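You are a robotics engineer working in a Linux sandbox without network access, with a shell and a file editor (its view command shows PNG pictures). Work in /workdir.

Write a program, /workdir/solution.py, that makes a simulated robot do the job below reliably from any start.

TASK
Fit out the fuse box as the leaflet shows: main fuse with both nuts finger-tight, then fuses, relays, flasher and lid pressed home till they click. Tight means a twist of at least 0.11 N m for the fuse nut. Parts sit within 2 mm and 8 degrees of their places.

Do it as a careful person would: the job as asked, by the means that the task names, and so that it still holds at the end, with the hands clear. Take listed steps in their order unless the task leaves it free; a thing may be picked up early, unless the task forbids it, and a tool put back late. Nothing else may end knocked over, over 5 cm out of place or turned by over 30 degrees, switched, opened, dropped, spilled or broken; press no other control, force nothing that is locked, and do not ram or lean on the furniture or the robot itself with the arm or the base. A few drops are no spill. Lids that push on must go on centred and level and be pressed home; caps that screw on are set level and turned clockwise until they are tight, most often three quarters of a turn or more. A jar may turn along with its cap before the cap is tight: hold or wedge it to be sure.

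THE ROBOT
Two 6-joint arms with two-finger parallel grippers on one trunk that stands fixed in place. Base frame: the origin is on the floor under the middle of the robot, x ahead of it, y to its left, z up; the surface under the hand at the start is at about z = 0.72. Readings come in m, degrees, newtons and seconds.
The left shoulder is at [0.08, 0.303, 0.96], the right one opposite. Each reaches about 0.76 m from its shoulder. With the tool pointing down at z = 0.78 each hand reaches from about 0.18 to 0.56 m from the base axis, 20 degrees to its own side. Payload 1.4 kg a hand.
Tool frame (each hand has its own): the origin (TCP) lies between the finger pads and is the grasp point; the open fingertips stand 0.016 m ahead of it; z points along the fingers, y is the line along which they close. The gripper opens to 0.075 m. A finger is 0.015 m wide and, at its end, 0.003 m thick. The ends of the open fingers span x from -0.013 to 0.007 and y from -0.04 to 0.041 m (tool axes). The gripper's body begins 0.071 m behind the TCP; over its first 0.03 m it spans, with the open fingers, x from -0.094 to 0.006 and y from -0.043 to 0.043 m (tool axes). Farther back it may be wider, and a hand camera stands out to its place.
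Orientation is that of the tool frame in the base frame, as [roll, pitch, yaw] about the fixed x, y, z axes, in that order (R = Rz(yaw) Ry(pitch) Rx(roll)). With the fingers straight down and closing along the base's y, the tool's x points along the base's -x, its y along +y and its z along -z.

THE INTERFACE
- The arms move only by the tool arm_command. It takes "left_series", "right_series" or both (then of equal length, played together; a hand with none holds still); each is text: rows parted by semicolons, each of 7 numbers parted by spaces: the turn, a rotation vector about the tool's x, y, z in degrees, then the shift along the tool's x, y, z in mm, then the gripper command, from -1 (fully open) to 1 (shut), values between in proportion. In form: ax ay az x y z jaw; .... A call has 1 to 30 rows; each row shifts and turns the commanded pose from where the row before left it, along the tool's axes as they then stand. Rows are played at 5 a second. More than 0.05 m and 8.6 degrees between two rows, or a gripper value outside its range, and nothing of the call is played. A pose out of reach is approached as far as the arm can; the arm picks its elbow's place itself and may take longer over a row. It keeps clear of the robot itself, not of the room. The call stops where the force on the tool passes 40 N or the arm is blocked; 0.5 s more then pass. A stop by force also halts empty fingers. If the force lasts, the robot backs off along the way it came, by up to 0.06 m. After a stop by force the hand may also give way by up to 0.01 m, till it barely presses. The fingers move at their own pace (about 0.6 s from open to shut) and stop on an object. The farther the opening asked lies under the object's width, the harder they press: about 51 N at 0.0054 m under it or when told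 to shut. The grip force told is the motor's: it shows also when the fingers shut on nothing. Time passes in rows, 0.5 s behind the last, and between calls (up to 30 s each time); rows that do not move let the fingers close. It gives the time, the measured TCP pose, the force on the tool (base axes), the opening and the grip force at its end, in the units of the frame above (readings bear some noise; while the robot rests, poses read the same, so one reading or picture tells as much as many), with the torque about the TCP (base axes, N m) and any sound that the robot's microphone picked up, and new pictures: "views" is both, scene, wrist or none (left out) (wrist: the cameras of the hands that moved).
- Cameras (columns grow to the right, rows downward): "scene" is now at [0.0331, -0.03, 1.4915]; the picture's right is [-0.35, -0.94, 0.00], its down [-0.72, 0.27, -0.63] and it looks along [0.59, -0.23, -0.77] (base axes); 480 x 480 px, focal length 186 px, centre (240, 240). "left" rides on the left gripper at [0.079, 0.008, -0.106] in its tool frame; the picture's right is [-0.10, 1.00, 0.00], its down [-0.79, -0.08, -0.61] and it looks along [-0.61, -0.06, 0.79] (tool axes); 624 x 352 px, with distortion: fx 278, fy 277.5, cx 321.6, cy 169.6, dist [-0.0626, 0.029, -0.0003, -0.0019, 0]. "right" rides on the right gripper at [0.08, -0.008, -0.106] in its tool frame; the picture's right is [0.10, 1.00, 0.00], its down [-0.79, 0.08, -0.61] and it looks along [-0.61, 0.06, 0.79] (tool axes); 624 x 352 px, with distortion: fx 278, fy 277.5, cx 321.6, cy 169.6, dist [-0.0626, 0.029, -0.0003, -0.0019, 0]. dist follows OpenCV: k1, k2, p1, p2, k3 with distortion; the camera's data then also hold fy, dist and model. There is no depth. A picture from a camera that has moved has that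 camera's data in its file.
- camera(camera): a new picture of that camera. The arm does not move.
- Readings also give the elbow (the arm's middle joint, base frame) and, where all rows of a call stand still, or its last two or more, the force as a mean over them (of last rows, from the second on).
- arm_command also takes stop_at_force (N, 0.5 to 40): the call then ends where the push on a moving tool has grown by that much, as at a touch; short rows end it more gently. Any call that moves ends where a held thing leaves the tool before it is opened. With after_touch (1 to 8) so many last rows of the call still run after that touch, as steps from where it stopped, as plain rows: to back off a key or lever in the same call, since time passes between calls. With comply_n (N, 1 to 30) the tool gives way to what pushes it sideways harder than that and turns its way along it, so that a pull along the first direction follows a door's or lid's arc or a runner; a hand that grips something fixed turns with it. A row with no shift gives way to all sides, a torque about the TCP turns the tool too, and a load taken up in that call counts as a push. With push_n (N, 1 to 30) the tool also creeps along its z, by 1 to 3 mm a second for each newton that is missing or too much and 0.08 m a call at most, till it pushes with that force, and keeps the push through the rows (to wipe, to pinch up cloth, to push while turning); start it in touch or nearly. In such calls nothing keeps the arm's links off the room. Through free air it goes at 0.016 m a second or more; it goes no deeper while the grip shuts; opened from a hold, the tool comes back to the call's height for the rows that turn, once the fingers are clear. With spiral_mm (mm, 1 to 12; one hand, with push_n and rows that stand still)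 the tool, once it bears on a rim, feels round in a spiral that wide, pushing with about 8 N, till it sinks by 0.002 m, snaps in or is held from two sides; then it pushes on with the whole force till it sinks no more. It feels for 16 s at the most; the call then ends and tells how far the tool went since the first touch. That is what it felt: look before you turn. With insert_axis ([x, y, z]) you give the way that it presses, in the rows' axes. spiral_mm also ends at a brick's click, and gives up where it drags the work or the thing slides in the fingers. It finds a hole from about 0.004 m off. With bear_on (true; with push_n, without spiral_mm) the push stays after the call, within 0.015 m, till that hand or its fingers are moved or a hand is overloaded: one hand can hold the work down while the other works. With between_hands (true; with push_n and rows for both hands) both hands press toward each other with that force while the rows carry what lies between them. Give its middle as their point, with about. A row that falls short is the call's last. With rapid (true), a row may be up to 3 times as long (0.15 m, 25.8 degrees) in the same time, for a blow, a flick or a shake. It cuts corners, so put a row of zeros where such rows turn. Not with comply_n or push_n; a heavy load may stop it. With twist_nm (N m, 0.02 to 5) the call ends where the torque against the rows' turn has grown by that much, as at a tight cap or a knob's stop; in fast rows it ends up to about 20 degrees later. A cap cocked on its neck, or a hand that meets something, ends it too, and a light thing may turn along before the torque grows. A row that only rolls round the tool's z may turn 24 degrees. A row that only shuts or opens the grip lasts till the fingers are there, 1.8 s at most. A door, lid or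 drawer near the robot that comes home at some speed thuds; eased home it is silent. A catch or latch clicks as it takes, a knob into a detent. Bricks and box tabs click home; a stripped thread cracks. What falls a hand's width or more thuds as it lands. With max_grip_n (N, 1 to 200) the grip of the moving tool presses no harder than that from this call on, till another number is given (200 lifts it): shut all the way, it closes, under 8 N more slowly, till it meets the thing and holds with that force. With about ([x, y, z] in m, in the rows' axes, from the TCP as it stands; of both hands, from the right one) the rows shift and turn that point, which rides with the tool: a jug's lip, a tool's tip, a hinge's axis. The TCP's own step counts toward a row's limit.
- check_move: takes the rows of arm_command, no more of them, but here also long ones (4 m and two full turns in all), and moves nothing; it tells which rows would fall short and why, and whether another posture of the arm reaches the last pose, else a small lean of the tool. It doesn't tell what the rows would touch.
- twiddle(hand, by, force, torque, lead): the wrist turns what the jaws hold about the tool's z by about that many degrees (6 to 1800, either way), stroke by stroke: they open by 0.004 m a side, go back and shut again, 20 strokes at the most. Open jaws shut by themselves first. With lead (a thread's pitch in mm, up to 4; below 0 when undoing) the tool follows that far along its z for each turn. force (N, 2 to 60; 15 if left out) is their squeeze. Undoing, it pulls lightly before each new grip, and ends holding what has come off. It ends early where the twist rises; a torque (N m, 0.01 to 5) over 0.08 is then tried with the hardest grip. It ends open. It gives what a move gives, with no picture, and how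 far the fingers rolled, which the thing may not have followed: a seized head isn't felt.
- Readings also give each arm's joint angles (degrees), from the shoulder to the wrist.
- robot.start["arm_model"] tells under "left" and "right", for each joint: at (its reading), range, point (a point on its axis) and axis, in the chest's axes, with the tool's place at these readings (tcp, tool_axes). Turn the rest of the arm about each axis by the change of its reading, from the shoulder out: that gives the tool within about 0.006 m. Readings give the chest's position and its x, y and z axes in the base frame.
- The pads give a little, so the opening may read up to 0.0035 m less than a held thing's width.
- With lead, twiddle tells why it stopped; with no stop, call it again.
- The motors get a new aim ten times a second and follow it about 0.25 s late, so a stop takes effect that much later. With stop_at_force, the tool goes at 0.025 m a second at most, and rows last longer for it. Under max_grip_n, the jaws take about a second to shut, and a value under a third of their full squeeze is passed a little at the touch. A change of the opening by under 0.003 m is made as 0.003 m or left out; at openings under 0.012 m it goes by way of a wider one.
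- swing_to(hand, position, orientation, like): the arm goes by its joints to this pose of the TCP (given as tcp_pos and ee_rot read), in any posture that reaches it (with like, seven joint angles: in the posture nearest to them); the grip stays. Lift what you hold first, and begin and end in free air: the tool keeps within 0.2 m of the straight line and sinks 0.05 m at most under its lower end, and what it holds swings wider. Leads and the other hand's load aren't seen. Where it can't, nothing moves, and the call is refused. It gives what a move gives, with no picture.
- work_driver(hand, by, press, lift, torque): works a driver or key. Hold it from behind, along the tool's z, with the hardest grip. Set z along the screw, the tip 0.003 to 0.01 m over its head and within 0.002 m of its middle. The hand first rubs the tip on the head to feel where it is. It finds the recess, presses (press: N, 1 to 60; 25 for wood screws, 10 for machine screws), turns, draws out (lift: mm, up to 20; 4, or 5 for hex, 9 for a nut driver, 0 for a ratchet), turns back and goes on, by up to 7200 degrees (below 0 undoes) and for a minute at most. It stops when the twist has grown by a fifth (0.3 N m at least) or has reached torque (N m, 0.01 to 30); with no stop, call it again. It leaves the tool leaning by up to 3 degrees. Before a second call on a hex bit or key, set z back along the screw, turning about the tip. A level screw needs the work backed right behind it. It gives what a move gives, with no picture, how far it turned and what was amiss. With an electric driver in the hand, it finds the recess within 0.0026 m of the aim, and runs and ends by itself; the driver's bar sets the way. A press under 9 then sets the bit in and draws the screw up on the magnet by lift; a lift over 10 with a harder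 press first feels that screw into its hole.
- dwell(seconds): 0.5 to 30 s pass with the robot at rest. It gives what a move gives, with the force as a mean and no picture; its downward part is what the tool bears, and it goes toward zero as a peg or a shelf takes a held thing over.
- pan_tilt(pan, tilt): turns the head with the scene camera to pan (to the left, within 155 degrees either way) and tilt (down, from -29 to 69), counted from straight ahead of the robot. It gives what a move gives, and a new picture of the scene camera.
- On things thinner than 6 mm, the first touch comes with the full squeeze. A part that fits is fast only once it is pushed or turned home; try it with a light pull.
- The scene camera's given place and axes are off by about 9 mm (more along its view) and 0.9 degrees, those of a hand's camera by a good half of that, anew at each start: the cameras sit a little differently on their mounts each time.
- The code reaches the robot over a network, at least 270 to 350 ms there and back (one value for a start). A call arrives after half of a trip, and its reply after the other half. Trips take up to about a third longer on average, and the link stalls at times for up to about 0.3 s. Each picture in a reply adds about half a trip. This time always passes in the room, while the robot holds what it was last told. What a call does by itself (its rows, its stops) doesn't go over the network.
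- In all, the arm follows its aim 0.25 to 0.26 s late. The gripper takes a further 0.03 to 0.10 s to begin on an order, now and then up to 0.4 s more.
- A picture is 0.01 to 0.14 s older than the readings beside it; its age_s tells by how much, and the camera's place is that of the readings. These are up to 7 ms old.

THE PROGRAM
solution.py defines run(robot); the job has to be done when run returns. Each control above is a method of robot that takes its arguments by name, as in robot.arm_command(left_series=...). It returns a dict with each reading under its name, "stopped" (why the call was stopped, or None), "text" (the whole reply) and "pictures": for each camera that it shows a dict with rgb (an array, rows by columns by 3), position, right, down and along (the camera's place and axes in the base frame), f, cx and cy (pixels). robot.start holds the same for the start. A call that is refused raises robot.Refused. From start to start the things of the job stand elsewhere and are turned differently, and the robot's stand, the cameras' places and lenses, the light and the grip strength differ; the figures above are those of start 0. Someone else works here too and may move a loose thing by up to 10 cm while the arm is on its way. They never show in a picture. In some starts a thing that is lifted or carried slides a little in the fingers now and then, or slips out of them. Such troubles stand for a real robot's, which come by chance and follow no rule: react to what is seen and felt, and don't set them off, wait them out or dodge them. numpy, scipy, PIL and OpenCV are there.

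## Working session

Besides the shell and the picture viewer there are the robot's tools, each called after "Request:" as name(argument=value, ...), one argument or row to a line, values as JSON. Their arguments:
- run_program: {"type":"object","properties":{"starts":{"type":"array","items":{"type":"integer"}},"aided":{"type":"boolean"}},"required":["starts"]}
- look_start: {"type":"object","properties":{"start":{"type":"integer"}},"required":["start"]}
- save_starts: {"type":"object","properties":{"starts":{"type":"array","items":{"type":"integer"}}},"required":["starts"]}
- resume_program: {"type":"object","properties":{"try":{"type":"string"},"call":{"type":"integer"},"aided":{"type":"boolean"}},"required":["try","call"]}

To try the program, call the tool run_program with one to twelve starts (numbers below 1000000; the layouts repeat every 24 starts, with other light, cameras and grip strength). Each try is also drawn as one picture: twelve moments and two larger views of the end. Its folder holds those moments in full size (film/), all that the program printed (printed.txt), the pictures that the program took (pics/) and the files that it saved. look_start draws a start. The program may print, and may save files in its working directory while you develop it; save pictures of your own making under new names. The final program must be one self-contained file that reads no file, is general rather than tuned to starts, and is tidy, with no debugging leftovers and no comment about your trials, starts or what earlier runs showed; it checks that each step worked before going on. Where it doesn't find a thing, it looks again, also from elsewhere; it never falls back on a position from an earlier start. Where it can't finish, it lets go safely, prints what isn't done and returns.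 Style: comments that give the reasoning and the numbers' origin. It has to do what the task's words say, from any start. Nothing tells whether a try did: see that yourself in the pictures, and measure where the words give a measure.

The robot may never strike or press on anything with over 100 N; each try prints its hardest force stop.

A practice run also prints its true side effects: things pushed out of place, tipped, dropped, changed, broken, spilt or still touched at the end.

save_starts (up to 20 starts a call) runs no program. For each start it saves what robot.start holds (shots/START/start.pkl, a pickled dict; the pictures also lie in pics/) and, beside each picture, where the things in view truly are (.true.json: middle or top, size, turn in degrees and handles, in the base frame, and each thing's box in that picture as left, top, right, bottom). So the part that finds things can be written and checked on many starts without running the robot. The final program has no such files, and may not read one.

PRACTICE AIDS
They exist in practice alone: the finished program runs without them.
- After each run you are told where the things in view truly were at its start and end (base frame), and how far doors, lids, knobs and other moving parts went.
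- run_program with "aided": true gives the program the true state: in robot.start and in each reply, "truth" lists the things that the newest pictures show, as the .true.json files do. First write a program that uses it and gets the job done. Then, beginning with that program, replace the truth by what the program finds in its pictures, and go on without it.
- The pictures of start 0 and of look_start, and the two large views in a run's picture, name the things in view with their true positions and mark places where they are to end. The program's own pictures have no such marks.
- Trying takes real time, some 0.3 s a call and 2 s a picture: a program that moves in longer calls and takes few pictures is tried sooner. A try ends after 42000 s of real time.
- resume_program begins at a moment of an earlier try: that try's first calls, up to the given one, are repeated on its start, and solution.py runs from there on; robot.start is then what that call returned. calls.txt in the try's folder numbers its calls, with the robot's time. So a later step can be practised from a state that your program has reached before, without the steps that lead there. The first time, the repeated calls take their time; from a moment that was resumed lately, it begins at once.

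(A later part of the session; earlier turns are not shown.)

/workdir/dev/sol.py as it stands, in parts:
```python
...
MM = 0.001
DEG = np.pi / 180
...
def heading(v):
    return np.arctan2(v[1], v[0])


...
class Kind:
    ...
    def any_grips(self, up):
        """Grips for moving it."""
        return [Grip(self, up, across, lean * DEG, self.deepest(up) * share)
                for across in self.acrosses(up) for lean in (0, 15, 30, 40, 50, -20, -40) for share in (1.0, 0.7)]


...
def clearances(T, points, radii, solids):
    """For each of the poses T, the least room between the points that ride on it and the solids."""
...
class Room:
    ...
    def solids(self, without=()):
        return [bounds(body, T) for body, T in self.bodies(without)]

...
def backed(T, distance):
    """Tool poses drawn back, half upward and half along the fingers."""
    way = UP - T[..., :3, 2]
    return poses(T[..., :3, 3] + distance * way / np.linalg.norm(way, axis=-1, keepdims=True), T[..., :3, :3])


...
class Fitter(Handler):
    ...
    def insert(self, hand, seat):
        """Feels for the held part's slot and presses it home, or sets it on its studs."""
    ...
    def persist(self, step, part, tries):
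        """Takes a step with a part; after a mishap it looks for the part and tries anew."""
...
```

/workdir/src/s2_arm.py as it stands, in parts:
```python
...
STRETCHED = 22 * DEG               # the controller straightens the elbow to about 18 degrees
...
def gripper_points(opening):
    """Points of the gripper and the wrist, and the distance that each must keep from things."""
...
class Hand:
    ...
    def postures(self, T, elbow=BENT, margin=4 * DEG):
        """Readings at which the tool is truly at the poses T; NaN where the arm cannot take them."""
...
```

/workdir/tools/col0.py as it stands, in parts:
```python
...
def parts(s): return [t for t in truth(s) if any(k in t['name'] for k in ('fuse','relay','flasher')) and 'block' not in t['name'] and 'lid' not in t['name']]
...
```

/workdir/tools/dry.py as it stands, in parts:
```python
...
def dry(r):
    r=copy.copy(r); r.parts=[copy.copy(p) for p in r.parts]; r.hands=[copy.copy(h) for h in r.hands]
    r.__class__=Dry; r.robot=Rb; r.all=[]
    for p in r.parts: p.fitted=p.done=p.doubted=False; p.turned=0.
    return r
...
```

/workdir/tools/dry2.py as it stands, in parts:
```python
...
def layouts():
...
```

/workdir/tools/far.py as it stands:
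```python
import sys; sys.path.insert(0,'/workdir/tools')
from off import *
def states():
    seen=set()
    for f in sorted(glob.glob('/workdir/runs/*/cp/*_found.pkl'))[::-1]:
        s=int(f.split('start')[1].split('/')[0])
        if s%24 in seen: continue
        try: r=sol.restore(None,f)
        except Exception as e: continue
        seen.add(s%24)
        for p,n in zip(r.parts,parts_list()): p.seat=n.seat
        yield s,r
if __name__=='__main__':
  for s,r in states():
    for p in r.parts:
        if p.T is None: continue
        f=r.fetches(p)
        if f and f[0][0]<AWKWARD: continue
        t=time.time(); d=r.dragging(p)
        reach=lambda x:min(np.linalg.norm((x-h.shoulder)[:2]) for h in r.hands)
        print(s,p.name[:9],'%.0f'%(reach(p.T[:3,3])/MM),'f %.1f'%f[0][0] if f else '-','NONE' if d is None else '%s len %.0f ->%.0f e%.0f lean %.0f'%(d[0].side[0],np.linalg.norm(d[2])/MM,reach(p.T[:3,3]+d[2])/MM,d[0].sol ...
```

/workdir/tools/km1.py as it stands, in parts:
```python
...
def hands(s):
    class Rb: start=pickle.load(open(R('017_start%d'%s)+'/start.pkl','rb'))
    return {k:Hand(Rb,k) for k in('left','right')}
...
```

```bash
cd /workdir && cat src/s9_fit.py
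```

```text
# ---------------------------------------------------------------- fitting

PROBES = 12
FORCES = (5.0, 12.0, 20.0, 27.0, 32.0)        # push fits go home at 5 to 25 N; the arm stops at 40
LID_TILT = 4 * DEG     # one corner can be right down while the others are still clear of the box
NUT_GRIP = 40.0        # N; a nut's flats are 7.2 mm long, so its corners prise the fingers open at 0.29 N m
STROKES = 60           # six turns in the shortest strokes, and some to spare


def say(trouble):
    import traceback; return log('TROUBLE', trouble, '' if isinstance(trouble, Trouble) else traceback.format_exc())  #DBG
    print("Trouble: %s." % trouble)


def next_probe(missed):
    """The likeliest place of a slot, given the places where the part did not go in.  The aim is good
    to about 1.3 mm, and a slot takes a part from about 1 mm off."""
    cells = grid(*[np.arange(-5, 5.1, 0.25) * MM] * 2)
    belief = (1 + ((cells / MM / (3.0, 2.0, 1.0)) ** 2).sum(-1)) ** -3        # the fingers centre it along y
    for place in missed:
        belief *= 1 - 0.9 * np.exp(-(((cells - place)[..., :2] / MM) ** 4).sum(-1))
    return cells.reshape(-1, 3)[cv2.blur(belief, (7, 7)).argmax()]


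class Fitter(Handler):
    def offset(self, hand, seat):
        """How far the held part's foot is from its place, by the box's marks."""
        view, foot = self.look(hand), hand.load.kind.foot
        hand.check_load()
        P = inv(self.box_in(view)) @ view.tool @ hand.grip
        log('at', (apply(P, foot) - apply(seat, foot)) / MM, rotvec(P[:3, :3] @ seat[:3, :3].T) / DEG, hand.force, hand.heard); shot(view, [(hand.load.kind.shape, view.tool @ hand.grip)], 'at')  #DBG
        return apply(P, foot) - apply(seat, foot)

    def set_down(self, hand, seat, aim, margin):
        """Steers the held part by the box's marks to `margin` above the box, `aim` off its seat, and
        lowers it until it touches.  Returns where it has got to."""
        kind = hand.load.kind
        foot = apply(hand.grip, kind.foot)
        way, above = hand.lever(foot)[1], pose(aim + kind.entry * UP) @ seat @ inv(hand.grip)
        hand.go(shift(z=margin + 2 * MM) @ hand.box @ above, learn=False)
        hand.rebase()
        more = hand.settle(lambda view: pose(way / way[2] * margin) @ self.box_in(view) @ above, foot, margin / 5, weight=0.35)
        hand.dip(1.3 * margin + more, 2.0)
        return self.offset(hand, seat)

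    def gauge(self, hand, height):
        """The held part stands on the box, and so should be at its height of entry.  One camera cannot tell
        how far along its line of sight the part is, so that is where the error lies.  Returns the correction."""
        ray = hand.grip[:3, 3] - hand.eye[:3, 3]
        ray *= np.clip(hand.load.kind.entry - height, -5 * MM, 5 * MM) / (hand.tool()[2, :3] @ ray)
        hand.grip[:3, 3] += ray
        log('gauge %.1f' % ((hand.load.kind.entry - height) / MM), hand.grip[:3, 3] / MM)  #DBG
        return (inv(hand.box) @ hand.tool())[:3, :3] @ ray

    def push_in(self, hand, seat, height):
        """Presses the held part down for as long as it gives way.  Returns whether it went home, and its height."""
        kind = hand.load.kind
        loose, rest = kind.name in ("main", "nut"), THREAD * (kind.name == "nut")
        for force in (3.0, 3.0, 5.0, 5.0, 8.0) if loose else FORCES:
            if force > (3 if loose else 12) and height > kind.entry - 1.2 * MM:        # it has not found its slot
                break
            hand.press(shift(z=-np.clip(height - rest, 0, 3 * MM)) @ hand.tool(), apply(hand.grip, kind.foot), -force * UP)
            log('pressed', force, hand.force)  #DBG
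            hand.ease()
            height = self.offset(hand, seat)[2]
            if height < rest + 1.5 * MM if loose else hand.clicked():
                return True, height
        return loose and height < rest + 0.35 * (kind.entry - rest), height

    def insert(self, hand, seat):
        """Feels for the held part's slot and presses it home, or sets it on its studs."""
        part, kind = hand.load, hand.load.kind
        if not kind.flat:        # a handover leaves some 2 mm of doubt: set it down beside its slot first
            self.gauge(hand, self.set_down(hand, seat, -3.7 * MM * Y, 4.5 * MM)[2])
        missed, drift = [], np.zeros(3)
        for probe in range(1, PROBES + 1):
            aim = next_probe(missed) - drift
            landed = self.set_down(hand, seat, aim, 2 * MM)
            home, height = self.push_in(hand, seat, landed[2])
            if home:
                return hand.set_opening(hand.opening + RELEASE)
            if height < 0.3 * kind.entry:
                raise Trouble("the %s did not click" % part.name)
            drift += ((landed - aim) * (1, 1, 0) - drift) / (probe + 1)
            correction = self.gauge(hand, height)
            missed = [place + correction for place in missed + [landed]]
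            if probe % 4 == 0:
                before = hand.grip[:3, 3].copy()
                self.hover(hand, seat)
                missed *= bool(np.linalg.norm(hand.grip[:3, 3] - before) < 1.5 * MM)
        raise Trouble("the %s did not go in" % part.name)

    def hook(self, hand, seat, corner):
        """Lowers one corner of the tilted lid beside the box's raised top, draws it against that, and lays
        the lid level.  Returns its height."""
        pivot, inward = np.r_[BOX_HALF, 0] * corner, unit(self.box[:3, :3] @ -corner)
        tilted = pose(pivot, rot(unit(np.cross(UP, corner)) * LID_TILT)) @ pose(-pivot) @ seat @ inv(hand.grip)
        above, rim = pose((4 * corner + 9 * UP) * MM) @ tilted, apply(inv(tilted), pivot)
        hand.go(shift(z=0.012) @ hand.tool(), learn=False)
        hand.go(hand.box @ above)
        hand.rebase()
        hand.settle(lambda view: self.box_in(view) @ above, rim, 1 * MM, weight=0.5)
        hand.press(shift(z=-9 * MM) @ hand.tool(), rim, -1.0 * UP)
        self.offset(hand, seat)  #DBG
        hand.press(hand.box @ tilted, rim, 4.0 * inward - 1.0 * UP, onward=True)
        self.offset(hand, seat)  #DBG
        hand.press(hand.box @ seat @ inv(hand.grip), apply(hand.grip, hand.load.kind.foot), 5.0 * inward - 5.0 * UP, onward=True)
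        self.offset(hand, seat)  #DBG
        hand.ease()
        return self.offset(hand, seat)[2]

    def cover(self, hand, seat):
        """The lid fits round the box's top more closely than the arm can aim, so the top has to guide it."""
        self.gauge(hand, self.set_down(hand, seat, 3 * MM * Y, 4.5 * MM)[2])
        for corner in np.array([(-1, 1, 0), (1, -1, 0), (-1, -1, 0), (1, 1, 0)] * 2):
            home, height = self.push_in(hand, seat, self.hook(hand, seat, corner))
            if home or height < 0.5 * hand.load.kind.entry:
                width, T = hand.opening, hand.tool()
                hand.set_opening(width + 2 * RELEASE)
                for force in FORCES:        # the grip may have held it askew: the fingertips press beside the handle
                    if not hand.clicked():
                        hand.press(shift(z=-4 * MM) @ T, (0, 0, TIP), -force * UP)
                        log('pressed', force, hand.force, (hand.tool() - T)[:3, 3] / MM, hand.heard)  #DBG
                        hand.ease()
                if hand.clicked():
                    return
                hand.go(shift(z=2 * MM) @ T, learn=False)
                hand.settle(T, within=1 * MM)
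                if not self.shut(hand, width + 1 * MM):
                    break
        raise Trouble("the lid did not click")

    def hover(self, hand, seat):
        T = shift(z=hand.load.kind.hover) @ self.box @ seat @ inv(hand.grip)
        if np.linalg.norm((T - hand.tool())[:2, 3]) < 0.01:
            hand.go(T, learn=False)
        self.in_hand(hand, T)

    def place(self, hand):
        """Takes the held part to its seat and fits it."""
        part, kind = hand.load, hand.load.kind
        seat = self.seating(hand, part, inv(hand.grip), hand.opening)[1]
        if seat is None:
            raise Trouble("the %s is badly held" % part.name)
        self.hover(hand, seat)
        hand.box, hand.heard = self.box, ""
        checkpoint(self, 'above ' + part.name)  #DBG
        (self.cover if kind.name == "lid" else self.insert)(hand, seat)
        hand.load, part.T, part.fitted = None, self.box @ shift(z=THREAD * (kind.name == "nut")) @ seat, True
        self.withdraw(hand, 0.03)
        shot(hand.view(), [(kind.shape, part.T)], 'done')  #DBG

    def turn_nut(self, hand, path, step):
        """Grips the nut at the first pose and turns it to the last, `step` poses at a time.  Returns the
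        poses passed, and whether it held still.  The wrist lags by a degree for 0.17 N m, and by up to
        0.9 degrees from its own friction."""
        hand.settle(shift(z=0.6 * NUT_LIFT) @ path[0], within=1.5 * MM)
        hand.settle(lambda view: self.box_in(view) @ inv(self.box) @ path[0], within=0.9 * MM)
        hand.jaw = 1.0
        hand.play([hand.command] * 4, max_grip_n=NUT_GRIP)
        least, clockwise = hand.opening, np.sign(hand.solve(path[-1])[5] - hand.q[5])
        for k in range(1, len(path), step):
            postures = [hand.solve(T) for T in path[k:k + step]]
            try:
                if not 10.5 * MM < hand.opening < 15.5 * MM:
                    raise Trouble("the fingers are off the nut")
                hand.follow(postures, learn=False, push=2.0)
            except Trouble:
                log('  OFF the nut', k * 5, hand.opening, hand.stop)  #DBG
                return path[:k], False
            least, lag = min(least, hand.opening), (postures[-1][5] - hand.q[5]) * clockwise
            log('  turn', k * 5, '%.4f' % hand.opening, '%.2f' % (lag / DEG), hand.force, hand.moment[2], hand.heard)  #DBG
            if lag > (0.7 if hand.opening > least + 0.6 * MM else 1.6) * DEG:
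                return path[:k + step], True
        return path, False

    def screw(self, part):
        """Runs a nut down its stud, stroke by stroke, until it has twice in a row withstood the fingers."""
        hand, held = self.fitting_grips(part)[0][1], 0
        hand.box = self.box
        hand.set_opening(NUT_OPENING)
        for _ in range(STROKES):
            height = max(0.0, THREAD - PITCH * part.turned / (2 * np.pi))
            part.T, low = self.box @ shift(z=height) @ part.seat, height < 1 * MM
            path = self.stroke(hand, part, height)
            if held == 2 or path is None or part.turned > 11 * 2 * np.pi:
                break
            log('stroke %.0f' % (part.turned / DEG), len(path) * 5 - 5, hand.solve(path[0]) / DEG, hand.solve(path[-1]) / DEG)  #DBG
            self.travel(hand, hand.solve(shift(z=NUT_LIFT) @ path[0]))
            path, stuck = self.turn_nut(hand, path, 2 if low else 12)
            sixths = 0 if stuck and low else round((len(path) - 1) / 12)
            held = 0 if sixths else held + stuck
            part.turned += sixths * 60 * DEG
            hand.set_opening(NUT_OPENING)
            hand.follow([hand.solve(shift(z=NUT_LIFT) @ T) for T in [path[-1], *path[:0:-3], path[0]]])
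        hand.play([hand.command], max_grip_n=200)
        self.withdraw(hand, 0.02)
        if held < 2:
            raise Trouble("the %s does not tighten" % part.name)

    def recover(self):
        """After a mishap: hands clear, and what they hold back on the bench."""
        for hand in self.hands:
            hand.play([hand.q.copy()], max_grip_n=200)
            if hand.load is not None:
                hand.load.T = hand.tool() @ hand.grip
            if not hand.holding():
                if hand.load is not None:
                    hand.load.T[2, 3], hand.load = self.bench, None
                hand.set_opening(hand.opening + RELEASE * (hand.jaw == 1))
        for hand in sorted(self.hands, key=lambda hand: hand.load is not None):
            if self.room(hand, hand.tool())[0] < 0.015:
                self.withdraw(hand)
            elif np.linalg.norm((hand.tool() - self.other(hand).tool())[:3, 3]) < 0.06:
                hand.go(hand.tool() @ shift(z=-0.05))
        for hand in self.hands:
            if hand.load is not None:
                self.put_down(hand, self.fitting_grips(hand.load))

    def persist(self, step, part, tries):
        """Takes a step with a part; after a mishap it looks for the part and tries anew."""
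        for attempt in range(tries):
            try:
                if attempt or any(hand.load for hand in self.hands):
                    self.recover()
                if not part.fitted and (attempt or part.T is None):
                    self.search_again(part)
                if part.T is None:
                    print("The %s was not found." % part.name)
                    break
                return step(part)
            except (Trouble, self.robot.Refused, ValueError, IndexError) as trouble:
                say(trouble)
                checkpoint(self, 'trouble')  #DBG
        self.clear_hands()

    def clear_hands(self):
        for _ in range(3):
            try:
                self.recover()
                for hand in sorted(self.hands, key=lambda hand: -abs(hand.tool()[1, 3])):
                    self.park(hand)
                return
            except (Trouble, self.robot.Refused) as trouble:
                say(trouble)

    def gather(self, part):
        """Moves a part nearer now if the ones that are fitted before it would stand in the way."""
        for limit in (AWKWARD, AWKWARD, np.inf):
            later = copy.copy(self)
            later.parts = [copy.copy(other) for other in self.parts[:self.parts.index(part)]] + self.parts[self.parts.index(part):]
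            for other in later.parts[:self.parts.index(part)]:
                other.T = self.box @ other.seat
            if apply(inv(self.box), part.T[:3, 3])[0] < 0 or any(option[0] < AWKWARD for option in later.fetches(part)):
                return
            self.improve(part, self.fitting_grips(part), limit)

    def fit(self, part):
        if not part.fitted:
            self.place(self.bring(part))
        if part.kind.name == "nut":
            self.screw(part)
        part.done = True
        log('RESULT', part.name); checkpoint(self, 'done ' + part.name)  #DBG

    def prepare(self):
        for hand in self.hands:
            self.park(hand)
        self.find_box()
        for hand in self.nearest_first(self.box[:3, 3]):
            self.study_box(hand, (38, 135), 10)
            self.study_box(hand, (23, 30), 4)        # some errors show only when the arm is stretched
        self.block = self.box @ BLOCK_PLACE
        checkpoint(self, 'calibrated')  #DBG
        self.search(self.parts)
        checkpoint(self, 'found')  #DBG

    def fit_all(self):
        """Follows the leaflet.  Nuts go only onto the main fuse, and the lid only onto a finished box."""
        main, lid = self.parts[0], self.parts[-1]
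        for part in self.parts[1:-1]:
            if part.T is not None and not part.fitted:
                self.persist(self.gather, part, 2)
        checkpoint(self, 'gathered')  #DBG
        for part in 2 * self.parts:
            before = self.parts[:-1] if part is lid else [main] * (part.kind.name == "nut")
            if not part.done and all(other.done for other in before):
                self.persist(self.fit, part, 5)


def run(robot):
    fitter = Fitter(robot)
    try:
        fitter.prepare()
        fitter.fit_all()
    except (Trouble, robot.Refused) as trouble:
        say(trouble)
    if fitter.box is not None:
        fitter.clear_hands()
    missing = [part.name for part in fitter.parts if not part.done]
    print("Not done: " + ", ".join(missing) if missing else "The fuse box is fitted out.")
```

```bash
cd /workdir && cat tools/dry.py | tail -25; (timeout 560 python3 tools/dry.py 18 23 3 10 12 > /tmp/a.txt 2>&1 & timeout 560 python3 tools/dry2.py 2000 60 moved > /tmp/b.txt 2>&1; wait); cat /tmp/a.txt /tmp/b.txt | cut -c1-260
```

```text
    cover=insert
    def screw(s,p):
        h=s.fitting_grips(p)[0][1]; s.story.append('S'+'/'.join(str(None if x is None else len(x)*5-5) for x in [s.stroke(h,p,z*MM) for z in (7.5,5,2.5,0)])); p.T=s.box@p.seat
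    def pick(s,h,p,g,o,twist=0.,anyhow=False): s.story.append('%s%s%.0f%s'%('' if p is s.now else '(%d)'%s.parts.index(p),h.side[0],g.lean/DEG,'t%.0f'%(twist/DEG) if twist else '')); return Fitter.pick(s,h,p,g,o,twist,anyhow)
    def lay(s,h,P): s.story.append('lay%.0f'%P[2,2]); return Fitter.lay(s,h,P)
    def drag(s,p,h,path,m): s.story.append('drag%.0f'%(np.linalg.norm(m)/MM)); return Fitter.drag(s,p,h,path,m)
    def persist(s,step,p,n):
        s.story,s.now,t=[],p,time.time(); sol.say=lambda e:s.story.append('!!%s'%(e if isinstance(e,Trouble) else __import__('traceback').format_exc())); Fitter.persist(s,step,p,min(n,2))
        if time.time()-t>15: s.story.append('%.0fs'%(time.time()-t))
        s.all.append((s.parts.index(p),step.__name__,s.story))
class Rb:
    class Refused(Exception): pass
def dry(r):
    r=copy.copy(r); r.parts=[copy.copy(p) for p in r.parts]; r.hands=[copy.copy(h) for h in r.hands]
    r.__class__=Dry; r.robot=Rb; r.all=[]
    for p in r.parts: p.fitted=p.done=p.doubted=False; p.turned=0.
    return r
if __name__=='__main__':
  for s,r in states():
    if sys.argv[1:] and str(s%24) not in sys.argv[1:]: continue
    r=dry(r); t=time.time()
    for p in r.parts:
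        if p.T is None: p.done=True; print('missing',p.name)
    r.fit_all()
    print(s%24,'%.0fs'%(time.time()-t),[p.name for p in r.parts if not p.done],'; '.join('%s%d %s'%(n[0]*(n!='fit'),k,' '.join(st)) for k,n,st in r.all if len(st)>3 or any(x[0] in '!dS(' for x in st)),flush=True)
18 143s [] g4 drag70; g11 drag100; g12 drag90 26s; 1 l0 S225/180/180/60 21s; 2 l50t12 lay-1 l50 lay0 l40 lay0 r40 lay1 l0 S225/165/170/50 37s
12 35s [] g4 drag85; g6 drag100; g7 drag100; 1 l15 lay1 r40 S105/55/45/45; 2 r30 S115/120/120/45
10 217s [] g14 drag15 drag10 147s; 1 l30 S120/120/165/50 16s; 2 l15 lay1 r0 S180/180/180/55 19s
3 71s [] 1 r0 S180/180/180/50; 2 r0 S180/180/180/55 17s
23 78s [] g4 drag55; 1 l0 lay1 r0 S180/180/180/50; 2 l30 lay1 r0 S180/180/180/45 20s; 12 r0 lay1 l0 lay0 l0
2031 L14 horn relay [ 0 -1  0] [-269 -160  -14] x214 r172 False r-30 !!out of the right arm's reach !!out of the right arm's reach !!out of the right arm's reach !!out of the right arm's reach !!out of the right ar
2037 L19 20 A fuse  [0 1 0] [ 82  -7 -25] x609 r585 False !!no grip can lift !!no grip can lift 147s
56 2
```

```bash
cd /workdir && cat src/s3k_kinds.py; cat tools/truth.py | head -30
```

```text
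# ---------------------------------------------------------------- the parts
# A part's frame has its origin in the middle of its body; when it is fitted, its axes are the box's,
# and its head points up.  Sizes were measured with the hand cameras.

X, Y, Z = np.eye(3)
# The flat of a finger near its tip, in the tool frame.
PAD = np.array([(x, 0, 16 - s) for s in np.arange(0, 26, 0.5) for x in np.arange(6, -7.1 - 1.1 * s, -0.5)]) * MM


class Grip:
    """A way to hold a part: closing along `across` from the side `up`, with the tool leaning by `lean`.

    The fingers reach `depth` under the part's face.  They are centred on it, or else they leave
    `out` of its head free for the other hand.  `G` is the tool's pose in the part's frame.
    """

    def __init__(self, kind, up, across, lean, depth, out=None):
        if kind.name == "main" and abs(across[1]) > 0.5:
            depth = min(depth, 9 * MM)                                      # clear of the holes in its tabs
        self.touch = depth > np.ptp(kind.body.corners @ up) - 0.5 * MM      # the fingertips go down to the bench
        self.up, self.lean, self.depth, self.out = up, lean, depth, out
        corners = kind.shape.corners if abs(across[2]) > 0.5 else kind.body.corners
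        low, high = (corners @ across).min(), (corners @ across).max()
        self.width = high - low
        R = rot((0, -lean, 0))
        pad = PAD @ R.T
        sunk = depth - pad[:, 2].max()
        touching = pad[pad[:, 2] + sunk > 0, 0]
        along = -touching.mean() if out is None else kind.half[2] - out - touching.max()
        face = pose(up * (kind.body.corners @ up).max() + across * (low + high) / 2, np.array([np.cross(up, across), across, -up]).T)
        self.G = face @ pose((along, 0, sunk), R)
        self.cost = abs(lean) / (30 * DEG) + 3 * (1 - depth / kind.deepest(up)) + 0.7 * abs(across[2])


class Kind:
    """A sort of part.

    ups    directions that can point up when it lies, one of each set that looks alike
    depth  how far below its head the fingers hold it when they fit it (mm)
    entry  how far above its seat it first meets the box (mm)
    turns  how many turns about its z fit its seat
    """

    def __init__(self, name, solids, ups, depth, entry, turns=2):
        self.name, self.shape, self.ups = name, Shape(solids, name == "flasher"), np.array(ups, float)
        self.body, self.colour = solids[0], solids[0].colour
        self.opaque = Shape(solids[:1], False) if name == "lid" else self.shape
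        self.half = self.body.corners.max(0)
        self.thinnest = 2 * self.half.min() - 3.5 * MM        # the least opening of fingers that hold it: the pads give
        self.depth, self.entry = depth * MM, entry * MM
        self.hover = 42 * MM if name == "lid" else self.entry + 12 * MM        # the lid has to clear the relays
        self.foot = self.shape.low * Z
        self.turns = np.array([turn(z=2 * np.pi * k / turns) for k in range(turns)])
        self.flat = name in ("nut", "main", "lid")        # fitted as it lies; the others lie on their side

    def resting(self, up, x, y, yaw, level):
        """Poses on a level surface; `yaw` is the heading of the head, or else of the part's x."""
        ahead = X if abs(up[2]) > 0.5 else unit(Z - up[2] * up)
        R = Rotation.from_rotvec(np.multiply.outer(yaw, UP)).as_matrix() @ np.array([ahead, np.cross(up, ahead), up])
        corners = self.body.corners if self.name == "blade" else self.shape.corners
        return poses(np.stack(np.broadcast_arrays(x, y, level - (corners @ up).min()), -1), R)

    def up(self, T):
        """The direction of the part that points up at the pose T."""
        if self.name == "flasher" and abs(T[2, 2]) < 0.7:
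            return unit(T[2, :3] * (1, 1, 0))
        normals = self.body.planes[:, :3]
        return normals[(normals @ T[2, :3]).argmax()].round(6)

    def acrosses(self, up):
        """The directions along which the fingers can close, coming from `up`."""
        if abs(up[2]) < 0.5:
            lines = [np.cross(Z, up), Z]
        elif self.name == "nut":
            lines = [rot((0, 0, k * 60 * DEG)) @ Y for k in range(3)]
        else:
            lines = [Y, X]
        if self.name == "main" and up[2] < 0.5:        # its tabs are in the way
            lines = lines[1:]
        return [sign * line for line in lines for sign in (1, -1)]

    def deepest(self, up):
        """How deep the fingers go for a part that lies on the bench."""
        height = np.ptp(self.shape.corners @ up)
        return self.depth if up[2] > 0.5 else height if height < 8 * MM else min(height - 2 * MM, 21 * MM)

    def top_grips(self):
        """Grips for fitting it."""
        return [Grip(self, Z, across, lean * DEG, self.depth) for across in self.acrosses(Z) for lean in (0, 10, 20, 30, 40, 48, -15, -30)]

    def offering_grips(self, up):
        """Grips that leave its head free for the other hand."""
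        out = min(self.depth + 2.5 * MM, 1.22 * self.half[2])
        if up[2] < -0.5:
            return [Grip(self, up, Y, -30 * DEG, 2 * self.half[2] - out)]        # the hands cannot face each other squarely
        return [Grip(self, up, np.cross(Z, up), lean * DEG, self.deepest(up), out) for lean in (0, -15, -30, 12)]

    def prying_grips(self):
        """Grips that reach down to what it is plugged into."""
        return [Grip(self, Z, across, 0.0, 2 * self.half[2]) for across in (Y, -Y)]

    def any_grips(self, up):
        """Grips for moving it."""
        return [Grip(self, up, across, lean * DEG, self.deepest(up) * share)
                for across in self.acrosses(up) for lean in (0, 15, 30, 40, 50, -20, -40) for share in (1.0, 0.7)]


def centred(size, colour, at=(0, 0, 0)):
    return brick(np.array(at) - np.array(size) / 2, np.array(at) + np.array(size) / 2, colour)


def blade(colour):
    pins = [centred((5.2, 0.7, 6.5), "neutral", (x, 0, -9.4)) for x in (-4.65, 4.65)]
    return Kind("blade", [centred((19.1, 5.1, 12.3), colour)] + pins, [Y, X, Z], 7, 6.5)


def cartridge(colour):
    return Kind("cartridge", [centred((12, 14, 22), colour)], [X, Y, Z], 6, 12.5)


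def relay(colour):
    pins = [centred((0.8, 6.3, 11), "warm", (8.4, 0, -18))]
    pins += [centred((6.3, 0.8, 11), "warm", (x, y, -18)) for x, y in ((0, 8.4), (0, -8.4), (-8.0, 0))]
    return Kind("relay", [centred((28, 28, 25), colour)] + pins, [-Y, -Z, Z], 11, 11, turns=1)


KINDS = {**{colour + " blade": blade(colour) for colour in ("red", "blue", "yellow", "green", "warm")},
         **{colour + " cartridge": cartridge(colour) for colour in ("pink", "green")},
         **{colour + " relay": relay(colour) for colour in ("neutral", "blue")},
         "flasher": Kind("flasher", [prism(14, -10, 13, "neutral"), prism(14, -13, -10, "black")]
                         + [centred((6.3, 0.8, 11), "warm", (0, y, -18.5)) for y in (-5, 5)], [Y, -Z, Z], 11, 11),
         "nut": Kind("nut", [prism(7.5, -5, 5, "neutral", 6)], [Z, Y], 10, 14.2, turns=24),
         "main": Kind("main", [centred((18, 26, 12), "neutral")] + [centred((16, 21, 1.5), "warm", (0, y, -5.25)) for y in (-23.5, 23.5)],
                      [Z, -Z, X], 12, 16),
         "lid": Kind("lid", [centred((14.5, 50, 14), "dark"), brick((-71, -98.5, -52), (71, 98.5, -7), None)], [Z], 11.5, 5.5)}


class Part:
    """One part of the job.  `seat` is its pose in the box frame when it is fitted."""

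    def __init__(self, name, kind, x, y, z, black=None):
        self.name, self.kind, self.seat = name, KINDS[kind], shift(x * MM, y * MM, z * MM)
        self.black = black      # what tells it from a grey or black part of like shape
        self.T = None           # where it was last seen
        self.turned = 0.0       # how far a nut has been screwed on
        self.fitted = self.done = self.doubted = False


def parts_list():
    """The parts in the order of the leaflet."""
    blades = [("10 A", "red"), ("15 A", "blue"), ("20 A", "yellow"), ("10 A", "red"),
              ("30 A", "green"), ("15 A", "blue"), ("5 A", "warm"), ("20 A", "yellow")]
    return [Part("main fuse", "main", 0.5, -43, 9.3), Part("left nut", "nut", 0.5, -18, 9.8), Part("right nut", "nut", 0.5, -68, 9.8),
            Part("30 A cartridge", "pink cartridge", 0.6, 74, -1.5), Part("40 A cartridge", "green cartridge", 0.6, 36, -1.5),
            Part("horn relay", "neutral relay", 43.5, 70.1, 12.5, True), Part("fan relay", "blue relay", 43.5, 23.1, 12.5),
            Part("pump relay", "neutral relay", 43.5, -23.9, 12.5, False), Part("flasher", "flasher", 43.5, -70, 13, False),
            *[Part("%s fuse of slot %d" % (rating, k + 1), colour + " blade", -43.4, 70 - 20 * k, 6.15)
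              for k, (rating, colour) in enumerate(blades)],
            Part("lid", "lid", 0, 0, 46.5)]
import json,glob,numpy as np
def truth(s):
    out=[]
    for f in glob.glob(f'/workdir/shots/{s%24}/pics/*.true.json'):
        for t in json.load(open(f))['things']:
            if not any(u['name']==t['name'] and u['centre']==t['centre'] for u in out):out.append(t)
    return out
JOB=('fuse','relay','flasher')
if __name__=='__main__':
    for s in range(24):
        T=[t for t in truth(s) if any(k in t['name'] for k in JOB) and t['name']!='fuse block']
        d=[min(np.hypot(t['centre'][0]-.06,t['centre'][1]-y) for y in(.3,-.3)) for t in T]
        print(s,len(T),'min %.2f'%min(d),*['%s %.3f;'%(t['name'].replace(' amp fuse','').replace('fuse box ',''),x) for t,x in zip(T,d) if x>.63])
```

```bash
cd /workdir && cat > /tmp/d.py <<'E'
import sys; sys.path.insert(0,'/workdir/tools')
from dry2 import *
S=layouts()
print(sorted(S))
r=dry(S[18])
for k in (0,1,2):
    p=r.parts[k]; print(p.name,p.T[:3,3],p.T[2,:3])
    r.persist(r.fit,p,2)
print(r.all)
E
python3 /tmp/d.py; tools/story 044_start34 'TROUBLE|RESULT' 150 | tail -40
```

```text
[0, 1, 2, 3, 4, 5, 7, 9, 10, 11, 12, 13, 14, 15, 16, 18, 19, 20, 22, 23]
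main fuse [0.25 0.09 0.73] [ 0. -0.  1.]
left nut [0.37 0.04 0.72] [0. 0. 1.]
right nut [0.17 0.35 0.72] [-0.  0.  1.]
[(0, 'fit', ['l15', 'lay1', 'l0']), (1, 'fit', ['l0', 'S225/180/180/60', '19s']), (2, 'fit', ['(17)l0', '!!there is no place for the lid', '!!there is no place for the lid', '!!there is no place for the lid', '!!there is no place for the lid', '!!there is no place for the lid', '39s'])]
== 044_start34
[466 152 1249] RESULT main fuse
[851 294 2294] RESULT left nut
[1202 412 3167] RESULT right nut
[1299 450 3371] TROUBLE the 30 A cartridge did not click 
[1456 469 3695] TROUBLE the 30 A cartridge could not be brought to its seat 
[1615 486 4005] TROUBLE the 30 A cartridge could not be brought to its seat 
[1779 503 4323] TROUBLE the 30 A cartridge could not be brought to its seat 
[1931 520 4619] TROUBLE the 30 A cartridge could not be brought to its seat 
[2044 551 4858] RESULT 40 A cartridge
[2155 578 5092] RESULT horn relay
[2481 745 5724] TROUBLE the fan relay did not go in 
[2572 786 5910] RESULT fan relay
[2642 810 6056] RESULT pump relay
[2717 836 6216] RESULT flasher
[2800 863 6386] RESULT 10 A#1
[2866 882 6536] RESULT 15 A#2
[2932 903 6684] RESULT 20 A#3
[3048 930 6949] RESULT 10 A#4
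[3161 961 7187] RESULT 30 A#5
```

```bash
cd /workdir && cat src/s5_room.py
```

```text
# ---------------------------------------------------------------- moving about the bench

PLATE = brick((-100, -520, 820), (150, 520, 905), None)      # the part of the robot that carries the arms
GUARD = brick((-100, -520, 795), (178, 520, 930), None)      # the controller stops a hand that enters this


def bounds(body, T):
    """A body at the pose T as an obstacle: the pose of its middle and its half size."""
    low, high = body.corners.min(0), body.corners.max(0)
    return T @ pose((low + high) / 2), (high - low) / 2


def clearances(T, points, radii, solids):
    """For each of the poses T, the least room between the points that ride on it and the solids."""
    room = np.full(len(T), 0.05, np.float32)
    world = points @ T[:, :3, :3].transpose(0, 2, 1).astype(np.float32) + T[:, None, :3, 3].astype(np.float32)
    low, high = world.min((0, 1), initial=9) - 0.1, world.max((0, 1), initial=-9) + 0.1
    for S, half in solids:
        extent = np.abs(S[:3, :3]) @ half
        if (S[:3, 3] + extent < low).any() or (S[:3, 3] - extent > high).any():
            continue
        outside = np.abs((world - S[:3, 3].astype(np.float32)) @ S[:3, :3].astype(np.float32)) - half.astype(np.float32)
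        inside = np.minimum(np.maximum(np.maximum(outside[..., 0], outside[..., 1]), outside[..., 2]), 0)
        np.maximum(outside, 0, out=outside)
        room = np.minimum(room, (np.sqrt(np.einsum("npd,npd->np", outside, outside)) + inside - radii).min(1))
    return room


def lowest(T, points, radii):
    """The least height of the points at the poses T.  5 mm of each radius are only for things that could slip between them."""
    return (T[..., 2, :3] @ points.T + T[..., 2, 3:] - (radii - 5 * MM).clip(0)).min(-1)


class Room:
    """What is known of the bench, and the moves that keep clear of it."""

    def __init__(self, robot):
        self.robot = robot
        self.hands = [Hand(robot, "left"), Hand(robot, "right")]
        self.bench = 0.72           # as the task gives it, until the pictures tell it better
        self.box = self.block = self.leaflet = None
        self.parts = parts_list()

    def nearest_first(self, point):
        return sorted(self.hands, key=lambda hand: np.linalg.norm(hand.shoulder - point))

    def other(self, hand):
        return self.hands[hand is self.hands[0]]

    def bodies(self, without=()):
        """The known things, each as a convex body and its pose."""
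        if self.leaflet is None:        # until the bench is known, keep high and in front
            bodies = [(brick((235, -400, -30), (500, 600, 300), None), self.box), (brick((-600, -900, -30), (600, 900, 35), None), self.box)]
        else:                           # another leaflet stands left of ours
            bodies = [(body, self.box) for body in [CASE, LEDGE, FLANGES, NEIGHBOUR] + BOLTS + POSTS]
            bodies += [(BLOCK, self.block), (LEAFLET, self.leaflet), (LEAFLET, self.leaflet @ shift(0.0, 0.74))]
        bodies += [(body, self.box) for body in WALLS]
        held = [hand.load for hand in self.hands]
        bodies += [(body, part.T) for part in self.parts if part.T is not None and part not in [*without, *held] for body in part.kind.shape.solids]
        return bodies + [(GUARD, np.eye(4))]

    def solids(self, without=()):
        return [bounds(body, T) for body, T in self.bodies(without)]

    def room(self, hand, T, opening=None, without=(), floor=True):
        """Clearance of the gripper, and of what it holds, at each of the poses T."""
        points, radii = gripper_points(round(hand.opening if opening is None else opening, 3))
        if hand.load is not None and hand.load not in without:
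            skin = apply(hand.grip, hand.load.kind.shape.edges[0, ::3]).astype(np.float32)
            points, radii = np.vstack([points, skin]), np.r_[radii, np.zeros(len(skin), np.float32)]
        T = np.reshape(T, (-1, 4, 4))
        room = clearances(T, points, radii, self.solids(without))
        return np.minimum(room, lowest(T, points, radii) - self.bench) if floor else room

    def first_clear(self, hand, T, cost, needed, elbow=BENT, **options):
        """The postures for the poses T that are in reach and clear of things, cheapest first."""
        q = hand.postures(T, elbow)
        fine = np.flatnonzero(~np.isnan(q[:, 0]))
        fine = fine[np.argsort(cost(q)[fine])]
        for first in range(0, len(fine), 16):
            some = fine[first:first + 16]
            yield from q[some[self.room(hand, T[some], **options) > needed]]

    def route(self, hand, goal, start=None):
        """A joint path to the posture `goal` that keeps 20 mm from everything where it can."""
        start = hand.q if start is None else start
        ends = hand.tool([start, goal])
        needed = min(20 * MM, self.room(hand, ends).min()) - 2 * MM
        best = None
        for rise in (0.0, 0.03, 0.06, 0.1, 0.15):
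            stops = [start]
            for T in ends:
                up = max(0.0, ends[:, 2, 3].min() + rise - T[2, 3])
                for inward in (0.0, 0.4, 1.0):       # a stretched arm can rise only by drawing in
                    q = hand.postures(pose(up * (UP - inward * unit((T[:3, 3] - hand.shoulder) * (1, 1, 0)))) @ T, STRETCHED, DEG)
                    if up > 0 and not np.isnan(q[0]):
                        stops.append(q)
                        break
            path = [q for a, b in zip(stops, stops[1:] + [goal]) for q in hand.arc(b, a)]
            halves = [(a + b) / 2 for a, b in zip([start] + path, path)]
            room = self.room(hand, hand.tool(path + halves)).min()
            if best is None or room > best[0]:
                best = room, path
            if room > needed:
                break
        if best[0] < min(needed, 4 * MM):
            raise Trouble("no clear way for the %s arm" % hand.side)
        return best[1]

    def travel(self, hand, goal, alone=True):
        if alone:
            self.park(self.other(hand))
        path = [hand.q.copy()] + self.route(hand, goal)
        try:
            hand.follow(path[1:])
        except Trouble:        # something is in the way: back off from it
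            reached = int(np.linalg.norm(path - hand.q, axis=1).argmin())
            hand.follow(path[reached::-1][:4], learn=False)
            raise
        hand.rebase()

    def park(self, hand):
        """Out to the side, where the hand is in the way of neither the other one nor the head."""
        side = np.sign(hand.shoulder[1])
        goal = hand.solve(pose((0.25, side * 0.36, self.bench + 0.23), attitudes(-side * 15 * DEG)))
        if np.abs(goal - hand.q).max() > 4 * DEG:
            hand.follow(hand.arc(goal) if self.box is None else self.route(hand, goal))

    def view_poses(self, hand, target, distance, lean, roll, side=0.0, off=20 * DEG):
        """Tool poses that show `target` from `distance`, `off` away from the fingers' direction."""
        R = attitudes(heading(target - hand.shoulder), lean, roll, side)
        sight = R @ [-np.sin(off), 0, np.cos(off)]
        return poses(target - sight * distance[:, None] - R @ hand.eye[:3, 3], R), sight

    def view_posture(self, hand, target, near, needed=25 * MM, way=-UP):
        """A posture that shows `target` from about the distance `near`, looking along `way`; or None."""
        distance, lean, roll, side = combinations(near * np.array([1, 1.15, 1.3, 1.5, 1.8]), np.arange(-30, 56, 5) * DEG,
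                                                  np.arange(-90, 91, 30) * DEG, np.array([-15, 0, 15]) * DEG)
        T, sight = self.view_poses(hand, target, distance, lean, roll, side)
        cost = np.log(distance / np.clip(sight @ way, 0.05, 1) ** 2) + 0.05 * np.abs(roll) + 0.2 * np.abs(side)
        return next(self.first_clear(hand, T, lambda q: cost + 0.1 * np.abs(q[:, 5] - hand.q[5]), needed), None)

    def look(self, hand):
        hand.play([hand.command], views="wrist")       # the arm creeps on for a moment after a move
        return hand.view(hand.reply["pictures"][hand.side])

    def picture(self, hand, posture):
        """A view from a posture.  If the arm stops short, the view is as good for being known."""
        with contextlib.suppress(Trouble):
            self.travel(hand, posture)
        if np.abs(posture - hand.q).max() > 3 * DEG: log('PICTURE short', hand.stop, (posture - hand.q) / DEG)  #DBG
        return self.look(hand)

    def pictures(self, targets, near):
        """Views of points, each given with the way to look along it.  One hand does its share first."""
        views = []
        for hand in sorted(self.hands, key=lambda hand: abs(hand.tool()[1, 3])):
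            own = [(point, way) for point, way in targets if self.nearest_first(point)[0] is hand]
            while own:
                point, way = own.pop(int(np.argmin([np.linalg.norm(point - hand.tool()[:3, 3]) for point, _ in own])))
                posture = self.view_posture(hand, point, near, way=way)
                if posture is not None:
                    views.append(self.picture(hand, posture))
        return views

    # -- finding the box, and calibrating the arms on it

    def scene(self, pan=0.0, tilt=55.0):
        view = View(self.robot.pan_tilt(pan=pan, tilt=tilt)["pictures"]["scene"])
        keep_view(view)  #DBG
        return view

    def sight(self, hand, view):
        """Measures the box's marks in a picture, for the calibration."""
        seen = sight_box(view, self.box, loose=True) if len(hand.sightings) > 3 else None
        if seen is None:
            seen = sight_box(view, search_marks(view, self.box), loose=True)
        if seen is not None:
            view.rgb = view.free = None
            hand.sightings.append(view)
        return seen

    def find_box(self):
        for pan in (0.0, -20.0, 20.0):
            for box in box_candidates(self.scene(pan), self.bench):
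                self.box = box
                hand = self.nearest_first(box[:3, 3])[0]
                posture = self.view_posture(hand, box[:3, 3], 0.28, 48 * MM)
                seen = None if posture is None else self.sight(hand, self.picture(hand, posture))
                if seen is not None:
                    self.box = calibrate([hand], box, self.bench)
                    return
                self.park(hand)
        raise Trouble("the fuse box was not found")

    def study_box(self, hand, bends, count):
        """Looks at the box from postures that differ as much as they can with the elbow within `bends`."""
        if not hand.sightings:
            self.sight(hand, self.picture(hand, self.view_posture(hand, self.box[:3, 3], 0.28, 48 * MM)))
            self.box = calibrate([hand], self.box, self.bench)
        ranges = np.array([(-45, 45), (5, 80), bends, (-30, 82), (35, 145), (-110, 110)]) * DEG
        ranges[0] += hand.zeros[0] + hand.signs[0] * heading(self.box[:3, 3] - hand.shoulder)
        q = np.random.default_rng(0).uniform(*ranges.T, (20000, 6)).clip(*(hand.limits + np.array([6, -6]) * DEG).T)
        cameras = hand.tool(q) @ hand.eye
        rays = self.box[:3, 3] - cameras[:, :3, 3]
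        (x, y, z), far = np.einsum("ni,nij->jn", rays, cameras[:, :3, :3]), np.linalg.norm(rays, axis=1)
        off = np.hypot(x / 0.55, (y + 0.1 * z) / 0.27) / z.clip(1e-3)        # from the part of the picture above the fingers
        cost = np.max([off, np.abs(far - 0.25) / 0.1, (1 + rays[:, 2] / far) / 0.38], 0)
        q = q[np.argsort(cost)[:min(25 * count, (cost < 1.6).sum())]]
        q, chosen = q[self.room(hand, hand.tool(q)) > 45 * MM], [view.q for view in hand.sightings]
        for _ in range(min(count, len(q))):
            chosen.append(q[np.linalg.norm((q[:, None] - chosen) * (2, 1, 1, 1, 1, 0.5), axis=2).min(1).argmax()])
        chosen = chosen[len(hand.sightings):]
        while chosen:
            posture = chosen.pop(int(np.argmin([np.linalg.norm(q - hand.q) for q in chosen])))
            if self.sight(hand, self.picture(hand, posture)) is not None and len(hand.sightings) in (2, 4, 7):
                calibrate([hand], self.box, self.bench)
        self.box = calibrate(self.hands, self.box, self.bench)
```

Request:
look_start(
  start=18,
)

```text
time: 0.0
left_tcp_pos: [0.3491, 0.1823, 0.9523]
left_ee_rot: [-178.9, 0.5, 179.3]
left_contact_force: [0.2, 0.5, 0.0]
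left_moment: [-0.04, 0.01, -0.03]
left_opening: 0.0749
left_gripper_force: 0.0
left_joint angles: [19.1, 17.3, 0.0, 90.9, 71.0, 89.1, 18.4]
left_elbow: [0.1529, 0.2681, 1.212]
right_tcp_pos: [0.3195, -0.0909, 0.9513]
right_ee_rot: [179.4, 0.1, -179.1]
right_contact_force: [-0.3, -0.4, 0.1]
right_moment: [0.01, -0.01, 0.04]
right_opening: 0.0749
right_gripper_force: 0.0
right_joint angles: [34.4, 21.2, 0.0, 85.8, 72.6, 89.6, 33.5]
right_elbow: [0.155, -0.235, 1.206]
chest position: [0.0001, 0.0001, 0.9598]
chest axes: [[1.0, 0.0, 0.0], [0.0, 1.0, 0.0], [0.0, 0.0, 1.0]]
head pan, tilt: [32.4, 65.7]
pictures: runs/046_start18/pics/000_scene.png, runs/046_start18/pics/000_right.png, runs/046_start18/pics/000_left.png
```

View /workdir/runs/046_start18/pics/000_scene.png

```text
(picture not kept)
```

```bash
cd /workdir && cat > /tmp/d.py <<'E'
import sys; sys.path.insert(0,'/workdir/tools')
from dry2 import *
S=layouts()
r=dry(S[18])
for p in r.parts: print(p.name[:12],(p.T[:3,3]/MM).astype(int),'%.0f'%(heading(p.T[:3,0])/DEG), end='; ')
print(r.box[:3,3], r.leaflet[:3,3], r.block[:3,3])
p=r.parts[2]; h=r.hands[0]
for g in p.kind.any_grips(Z):
    T=p.T@g.G; q=h.postures(T,STRETCHED)
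    if not np.isnan(q[0]):
        pts,rad=gripper_points(0.029)
        per=[clearances(T[None],pts,rad,[s])[0] for s in r.solids([p])]; k=int(np.argmin(per))
        print('%.0f'%(g.lean/DEG),g.G[:3,1],'%.4f'%g.depth,(q/DEG).astype(int),'%.1f'%(per[k]/MM),k,len(per),h.postures(backed(T,.035),STRETCHED)[0])
print(h.limits/DEG)
E
python3 /tmp/d.py; sed -n 68,135p src/s2_arm.py
```

```text
main fuse [246  86 725] -73; left nut [372  37 724] -98; right nut [170 350 724] 134; 30 A cartrid [ 441 -113  725] 52; 40 A cartrid [693  19 725] -145; horn relay [616 207 733] -36; fan relay [277  46 733] -19; pump relay [503 247 733] 101; flasher [348  74 733] -54; 10 A fuse of [718 -13 722] -46; 15 A fuse of [504  97 721] -73; 20 A fuse of [359 -83 722] -79; 10 A fuse of [693 168 722] 107; 30 A fuse of [505 120 727] -175; 15 A fuse of [658  93 722] 111; 5 A fuse of  [341  -8 722] 100; 20 A fuse of [727  93 722] -60; lid [235 540 771] 39; [0.4  0.2  0.75] [0.57 0.41 0.72] [ 0.54 -0.02  0.75]
15 [0. 1. 0.] 0.0100 [-24   4 170   8 103 107] -68.9 66 67 -0.39291168482377686
15 [0. 1. 0.] 0.0070 [-25   2 170   9 103 107] -71.9 66 67 -0.396935254450251
-20 [0. 1. 0.] 0.0100 [-74  21 167  -1  72  55] -114.7 66 67 -1.3425220081361438
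-20 [0. 1. 0.] 0.0070 [-75  19 167   0  72  54] -111.7 66 67 -1.3560267438597484
-40 [0. 1. 0.] 0.0100 [-87  41 154  10  61  36] -106.8 66 67 -1.5873019818699006
-40 [0. 1. 0.] 0.0070 [-87  40 155  10  61  37] -107.8 66 67 -1.5808914965726242
0 [ 0. -1.  0.] 0.0100 [ -9   9 168   0  89 -57] -79.0 66 67 -0.16490735354448607
0 [ 0. -1.  0.] 0.0070 [ -9   7 168   1  89 -57] -82.0 66 67 -0.15890247514216885
-20 [ 0. -1.  0.] 0.0100 [  6  25 156  11 101 -40] -63.2 66 67 0.13001678594484686
-20 [ 0. -1.  0.] 0.0070 [  6  24 155  13 101 -39] -61.7 66 67 0.13763658289441622
-40 [ 0. -1.  0.] 0.0100 [ 13  44 141  27 109 -28] -32.3 66 67 0.26313406010407886
-40 [ 0. -1.  0.] 0.0070 [ 13  44 141  27 109 -28] -33.2 66 67 0.25964665494537265
0 [ 0.87 -0.5   0.  ] 0.0100 [-23  12 163   1  89 -12] -79.0 66 67 -0.41187231270390334
0 [ 0.87 -0.5   0.  ] 0.0070 [-23  10 163   3  89 -11] -82.0 66 67 -0.41069726375412363
-20 [ 0.87 -0.5   0.  ] 0.0100 [-21  29 145  22  91  -8] -75.7 66 67 -0.36568762307767444
-20 [ 0.87 -0.5   0.  ] 0.0070 [-21  29 145  23  91  -8] -73.6 66 67 -0.3643956991466473
-40 [ 0.87 -0.5   0.  ] 0.0100 [-20  48 128  40  93  -6] -32.5 66 67 -0.34648770007920787
-40 [ 0.87 -0.5   0.  ] 0.0070 [-20  47 129  41  93  -6] -33.8 66 67 -0.3469458175964911
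-40 [-0.87 -0.5   0.  ] 0.0100 [ 51  45 165  -7 119 -49] -98.1 66 67 0.9902527063378025
-40 [-0.87 -0.5   0.  ] 0.0070 [ 51  44 166  -7 120 -50] -97.8 66 67 0.9800896150241675
0 [0.87 0.5  0.  ] 0.0100 [-39  10 165   1  89  32] -56.3 66 67 -0.6840784950557874
0 [0.87 0.5  0.  ] 0.0070 [-39   9 165   2  89  32] -56.0 66 67 -0.6875411494474105
-20 [0.87 0.5  0.  ] 0.0100 [-48  27 149  18  81  21] -44.4 66 67 -0.8639895549755177
-20 [0.87 0.5  0.  ] 0.0070 [-49  27 149  19  81  21] -47.4 66 67 -0.8682546433229924
-40 [0.87 0.5  0.  ] 0.0100 [-53  46 133  35  76  14] -31.9 66 67 -0.9446460444369378
-40 [0.87 0.5  0.  ] 0.0070 [-53  45 134  35  76  14] -32.3 66 67 -0.9424463984949706
[[-148.  173.]
 [ -88.  118.]
 [   2.  175.]
 [ -88.   88.]
 [   2.  178.]
 [-118.  118.]]
        self.hinge = np.linalg.norm((hinge - self.shoulder)[:2]) + 1j * (hinge - self.shoulder)[2]
        self.links = np.linalg.norm([elbow - hinge, pitch - elbow, wrist - pitch], axis=1)
        self.signs = np.sign(self.angles(self.forward(self.q_start + 0.01)) - self.angles(self.tool_start))
        self.zeros = self.q_start - self.signs * self.angles(self.tool_start)
        self.edge = {1: FRICTION.copy(), -1: FRICTION.copy()}
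        self.jaw = -1.0
        self.load, self.grip = None, None       # the part that is held, and its pose in the tool frame
        self.heard = ""
        self.box = None                         # the box as this hand's camera last had it
        self.adrift, self.stop = False, None    # after a stop the command is unknown
        self.read(start)
        self.command = self.q.copy()
        self.eye_drawn = inv(self.forward(self.q)) @ View(start["pictures"][side]).T
        self.set_errors(np.zeros(18))
        self.sightings = []

    # -- kinematics

    def chain(self, q):
        """Tool poses by the arm's model, and their Jacobians (joints by rows; shift, then turn)."""
        angles = (q - self.q_start)[..., None, None]
        M = np.eye(4) + np.sin(angles) * self.twists + (1 - np.cos(angles)) * (self.twists @ self.twists)
        for j in range(1, 6):
            M[..., j, :, :] = M[..., j - 1, :, :] @ M[..., j, :, :]
        T = M[..., 5, :, :] @ self.tool_start
        axes, points = ((M[..., :3, :3] @ vectors[..., None])[..., 0] for vectors in (self.axes, self.points))
        return T, np.concatenate([np.cross(axes, T[..., None, :3, 3] - points - M[..., :3, 3]), axes], -1)

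    def forward(self, q):
        return self.chain(q)[0]

    def droop(self, q):
        """How far the joints give under the arm's weight: 0.44 degrees at the shoulder and 0.68 at the
        wrist for a level link; the wrist's yaw has 0.17 of play to each side."""
        _, lift, bend, wrist, yaw, _ = np.moveaxis((q - self.zeros) * self.signs, -1, 0)
        level = np.cos(lift - bend + wrist)
        shoulder = np.cos(lift) + 0.6 * np.cos(lift - bend) + 0.25 * level
        none = np.zeros_like(level)
        return np.stack([none, -0.44 * shoulder, none, -0.68 * level * np.cos(yaw), -0.17 * np.tanh(10 * np.sin(yaw)), none], -1) * DEG * self.signs

    def slip(self, q):
        """True joint angles less the readings.  Besides a fixed offset and the droop there is a share
        that acts like a shift and a tilt of the arm's foot, up to 8.6 degrees in any joint.  Form and
        figures were fitted to pictures of the box from some hundred postures."""
        T, J = self.chain(q)
        wanted = J[..., :3] @ (self.foot + np.cross(self.tilt, T[..., :3, 3] - self.shoulder))[..., None] + J[..., 3:] @ self.tilt[:, None]
        share = np.linalg.solve(J @ np.swapaxes(J, -1, -2) + 0.008 ** 2 * np.eye(6), wanted)[..., 0]
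        return self.offsets + self.droop(q) + share / np.maximum(1, np.abs(share).max(-1, keepdims=True) / (8.6 * DEG))

    def tool(self, q=None):
        q = self.q if q is None else np.asarray(q)
        return self.forward(q + self.slip(q))

    def set_errors(self, errors):
        """Errors of the six joints, of the camera's place (6) and of the arm's foot (3 shifts, 3 turns).

        The same fit gives their means, and shows that the large errors of the wrist come with others
        that keep the tool near its place: 4.2 mm of the foot for a degree of pitch, and 0.3 degrees of
        the first joint for one of yaw.
        """
        self.errors = errors
        self.offsets = errors[:6] + [0.3 * errors[4] - errors[17], 0.09 * DEG, 0.2 * DEG, 0, 0, 0]
        self.eye = nudge(self.eye_drawn, errors[6:12])
        self.foot = errors[12:15] + (np.array([4.2, 0, -0.6]) * errors[3] / DEG + [1.3, 0, -1.4]) * MM
        self.tilt = errors[15:] - (0, 0.89 * DEG, 0)

    def angles(self, T):
        """The arm's six angles for tool poses T, each up to a sign and a constant; NaN if too far.
```

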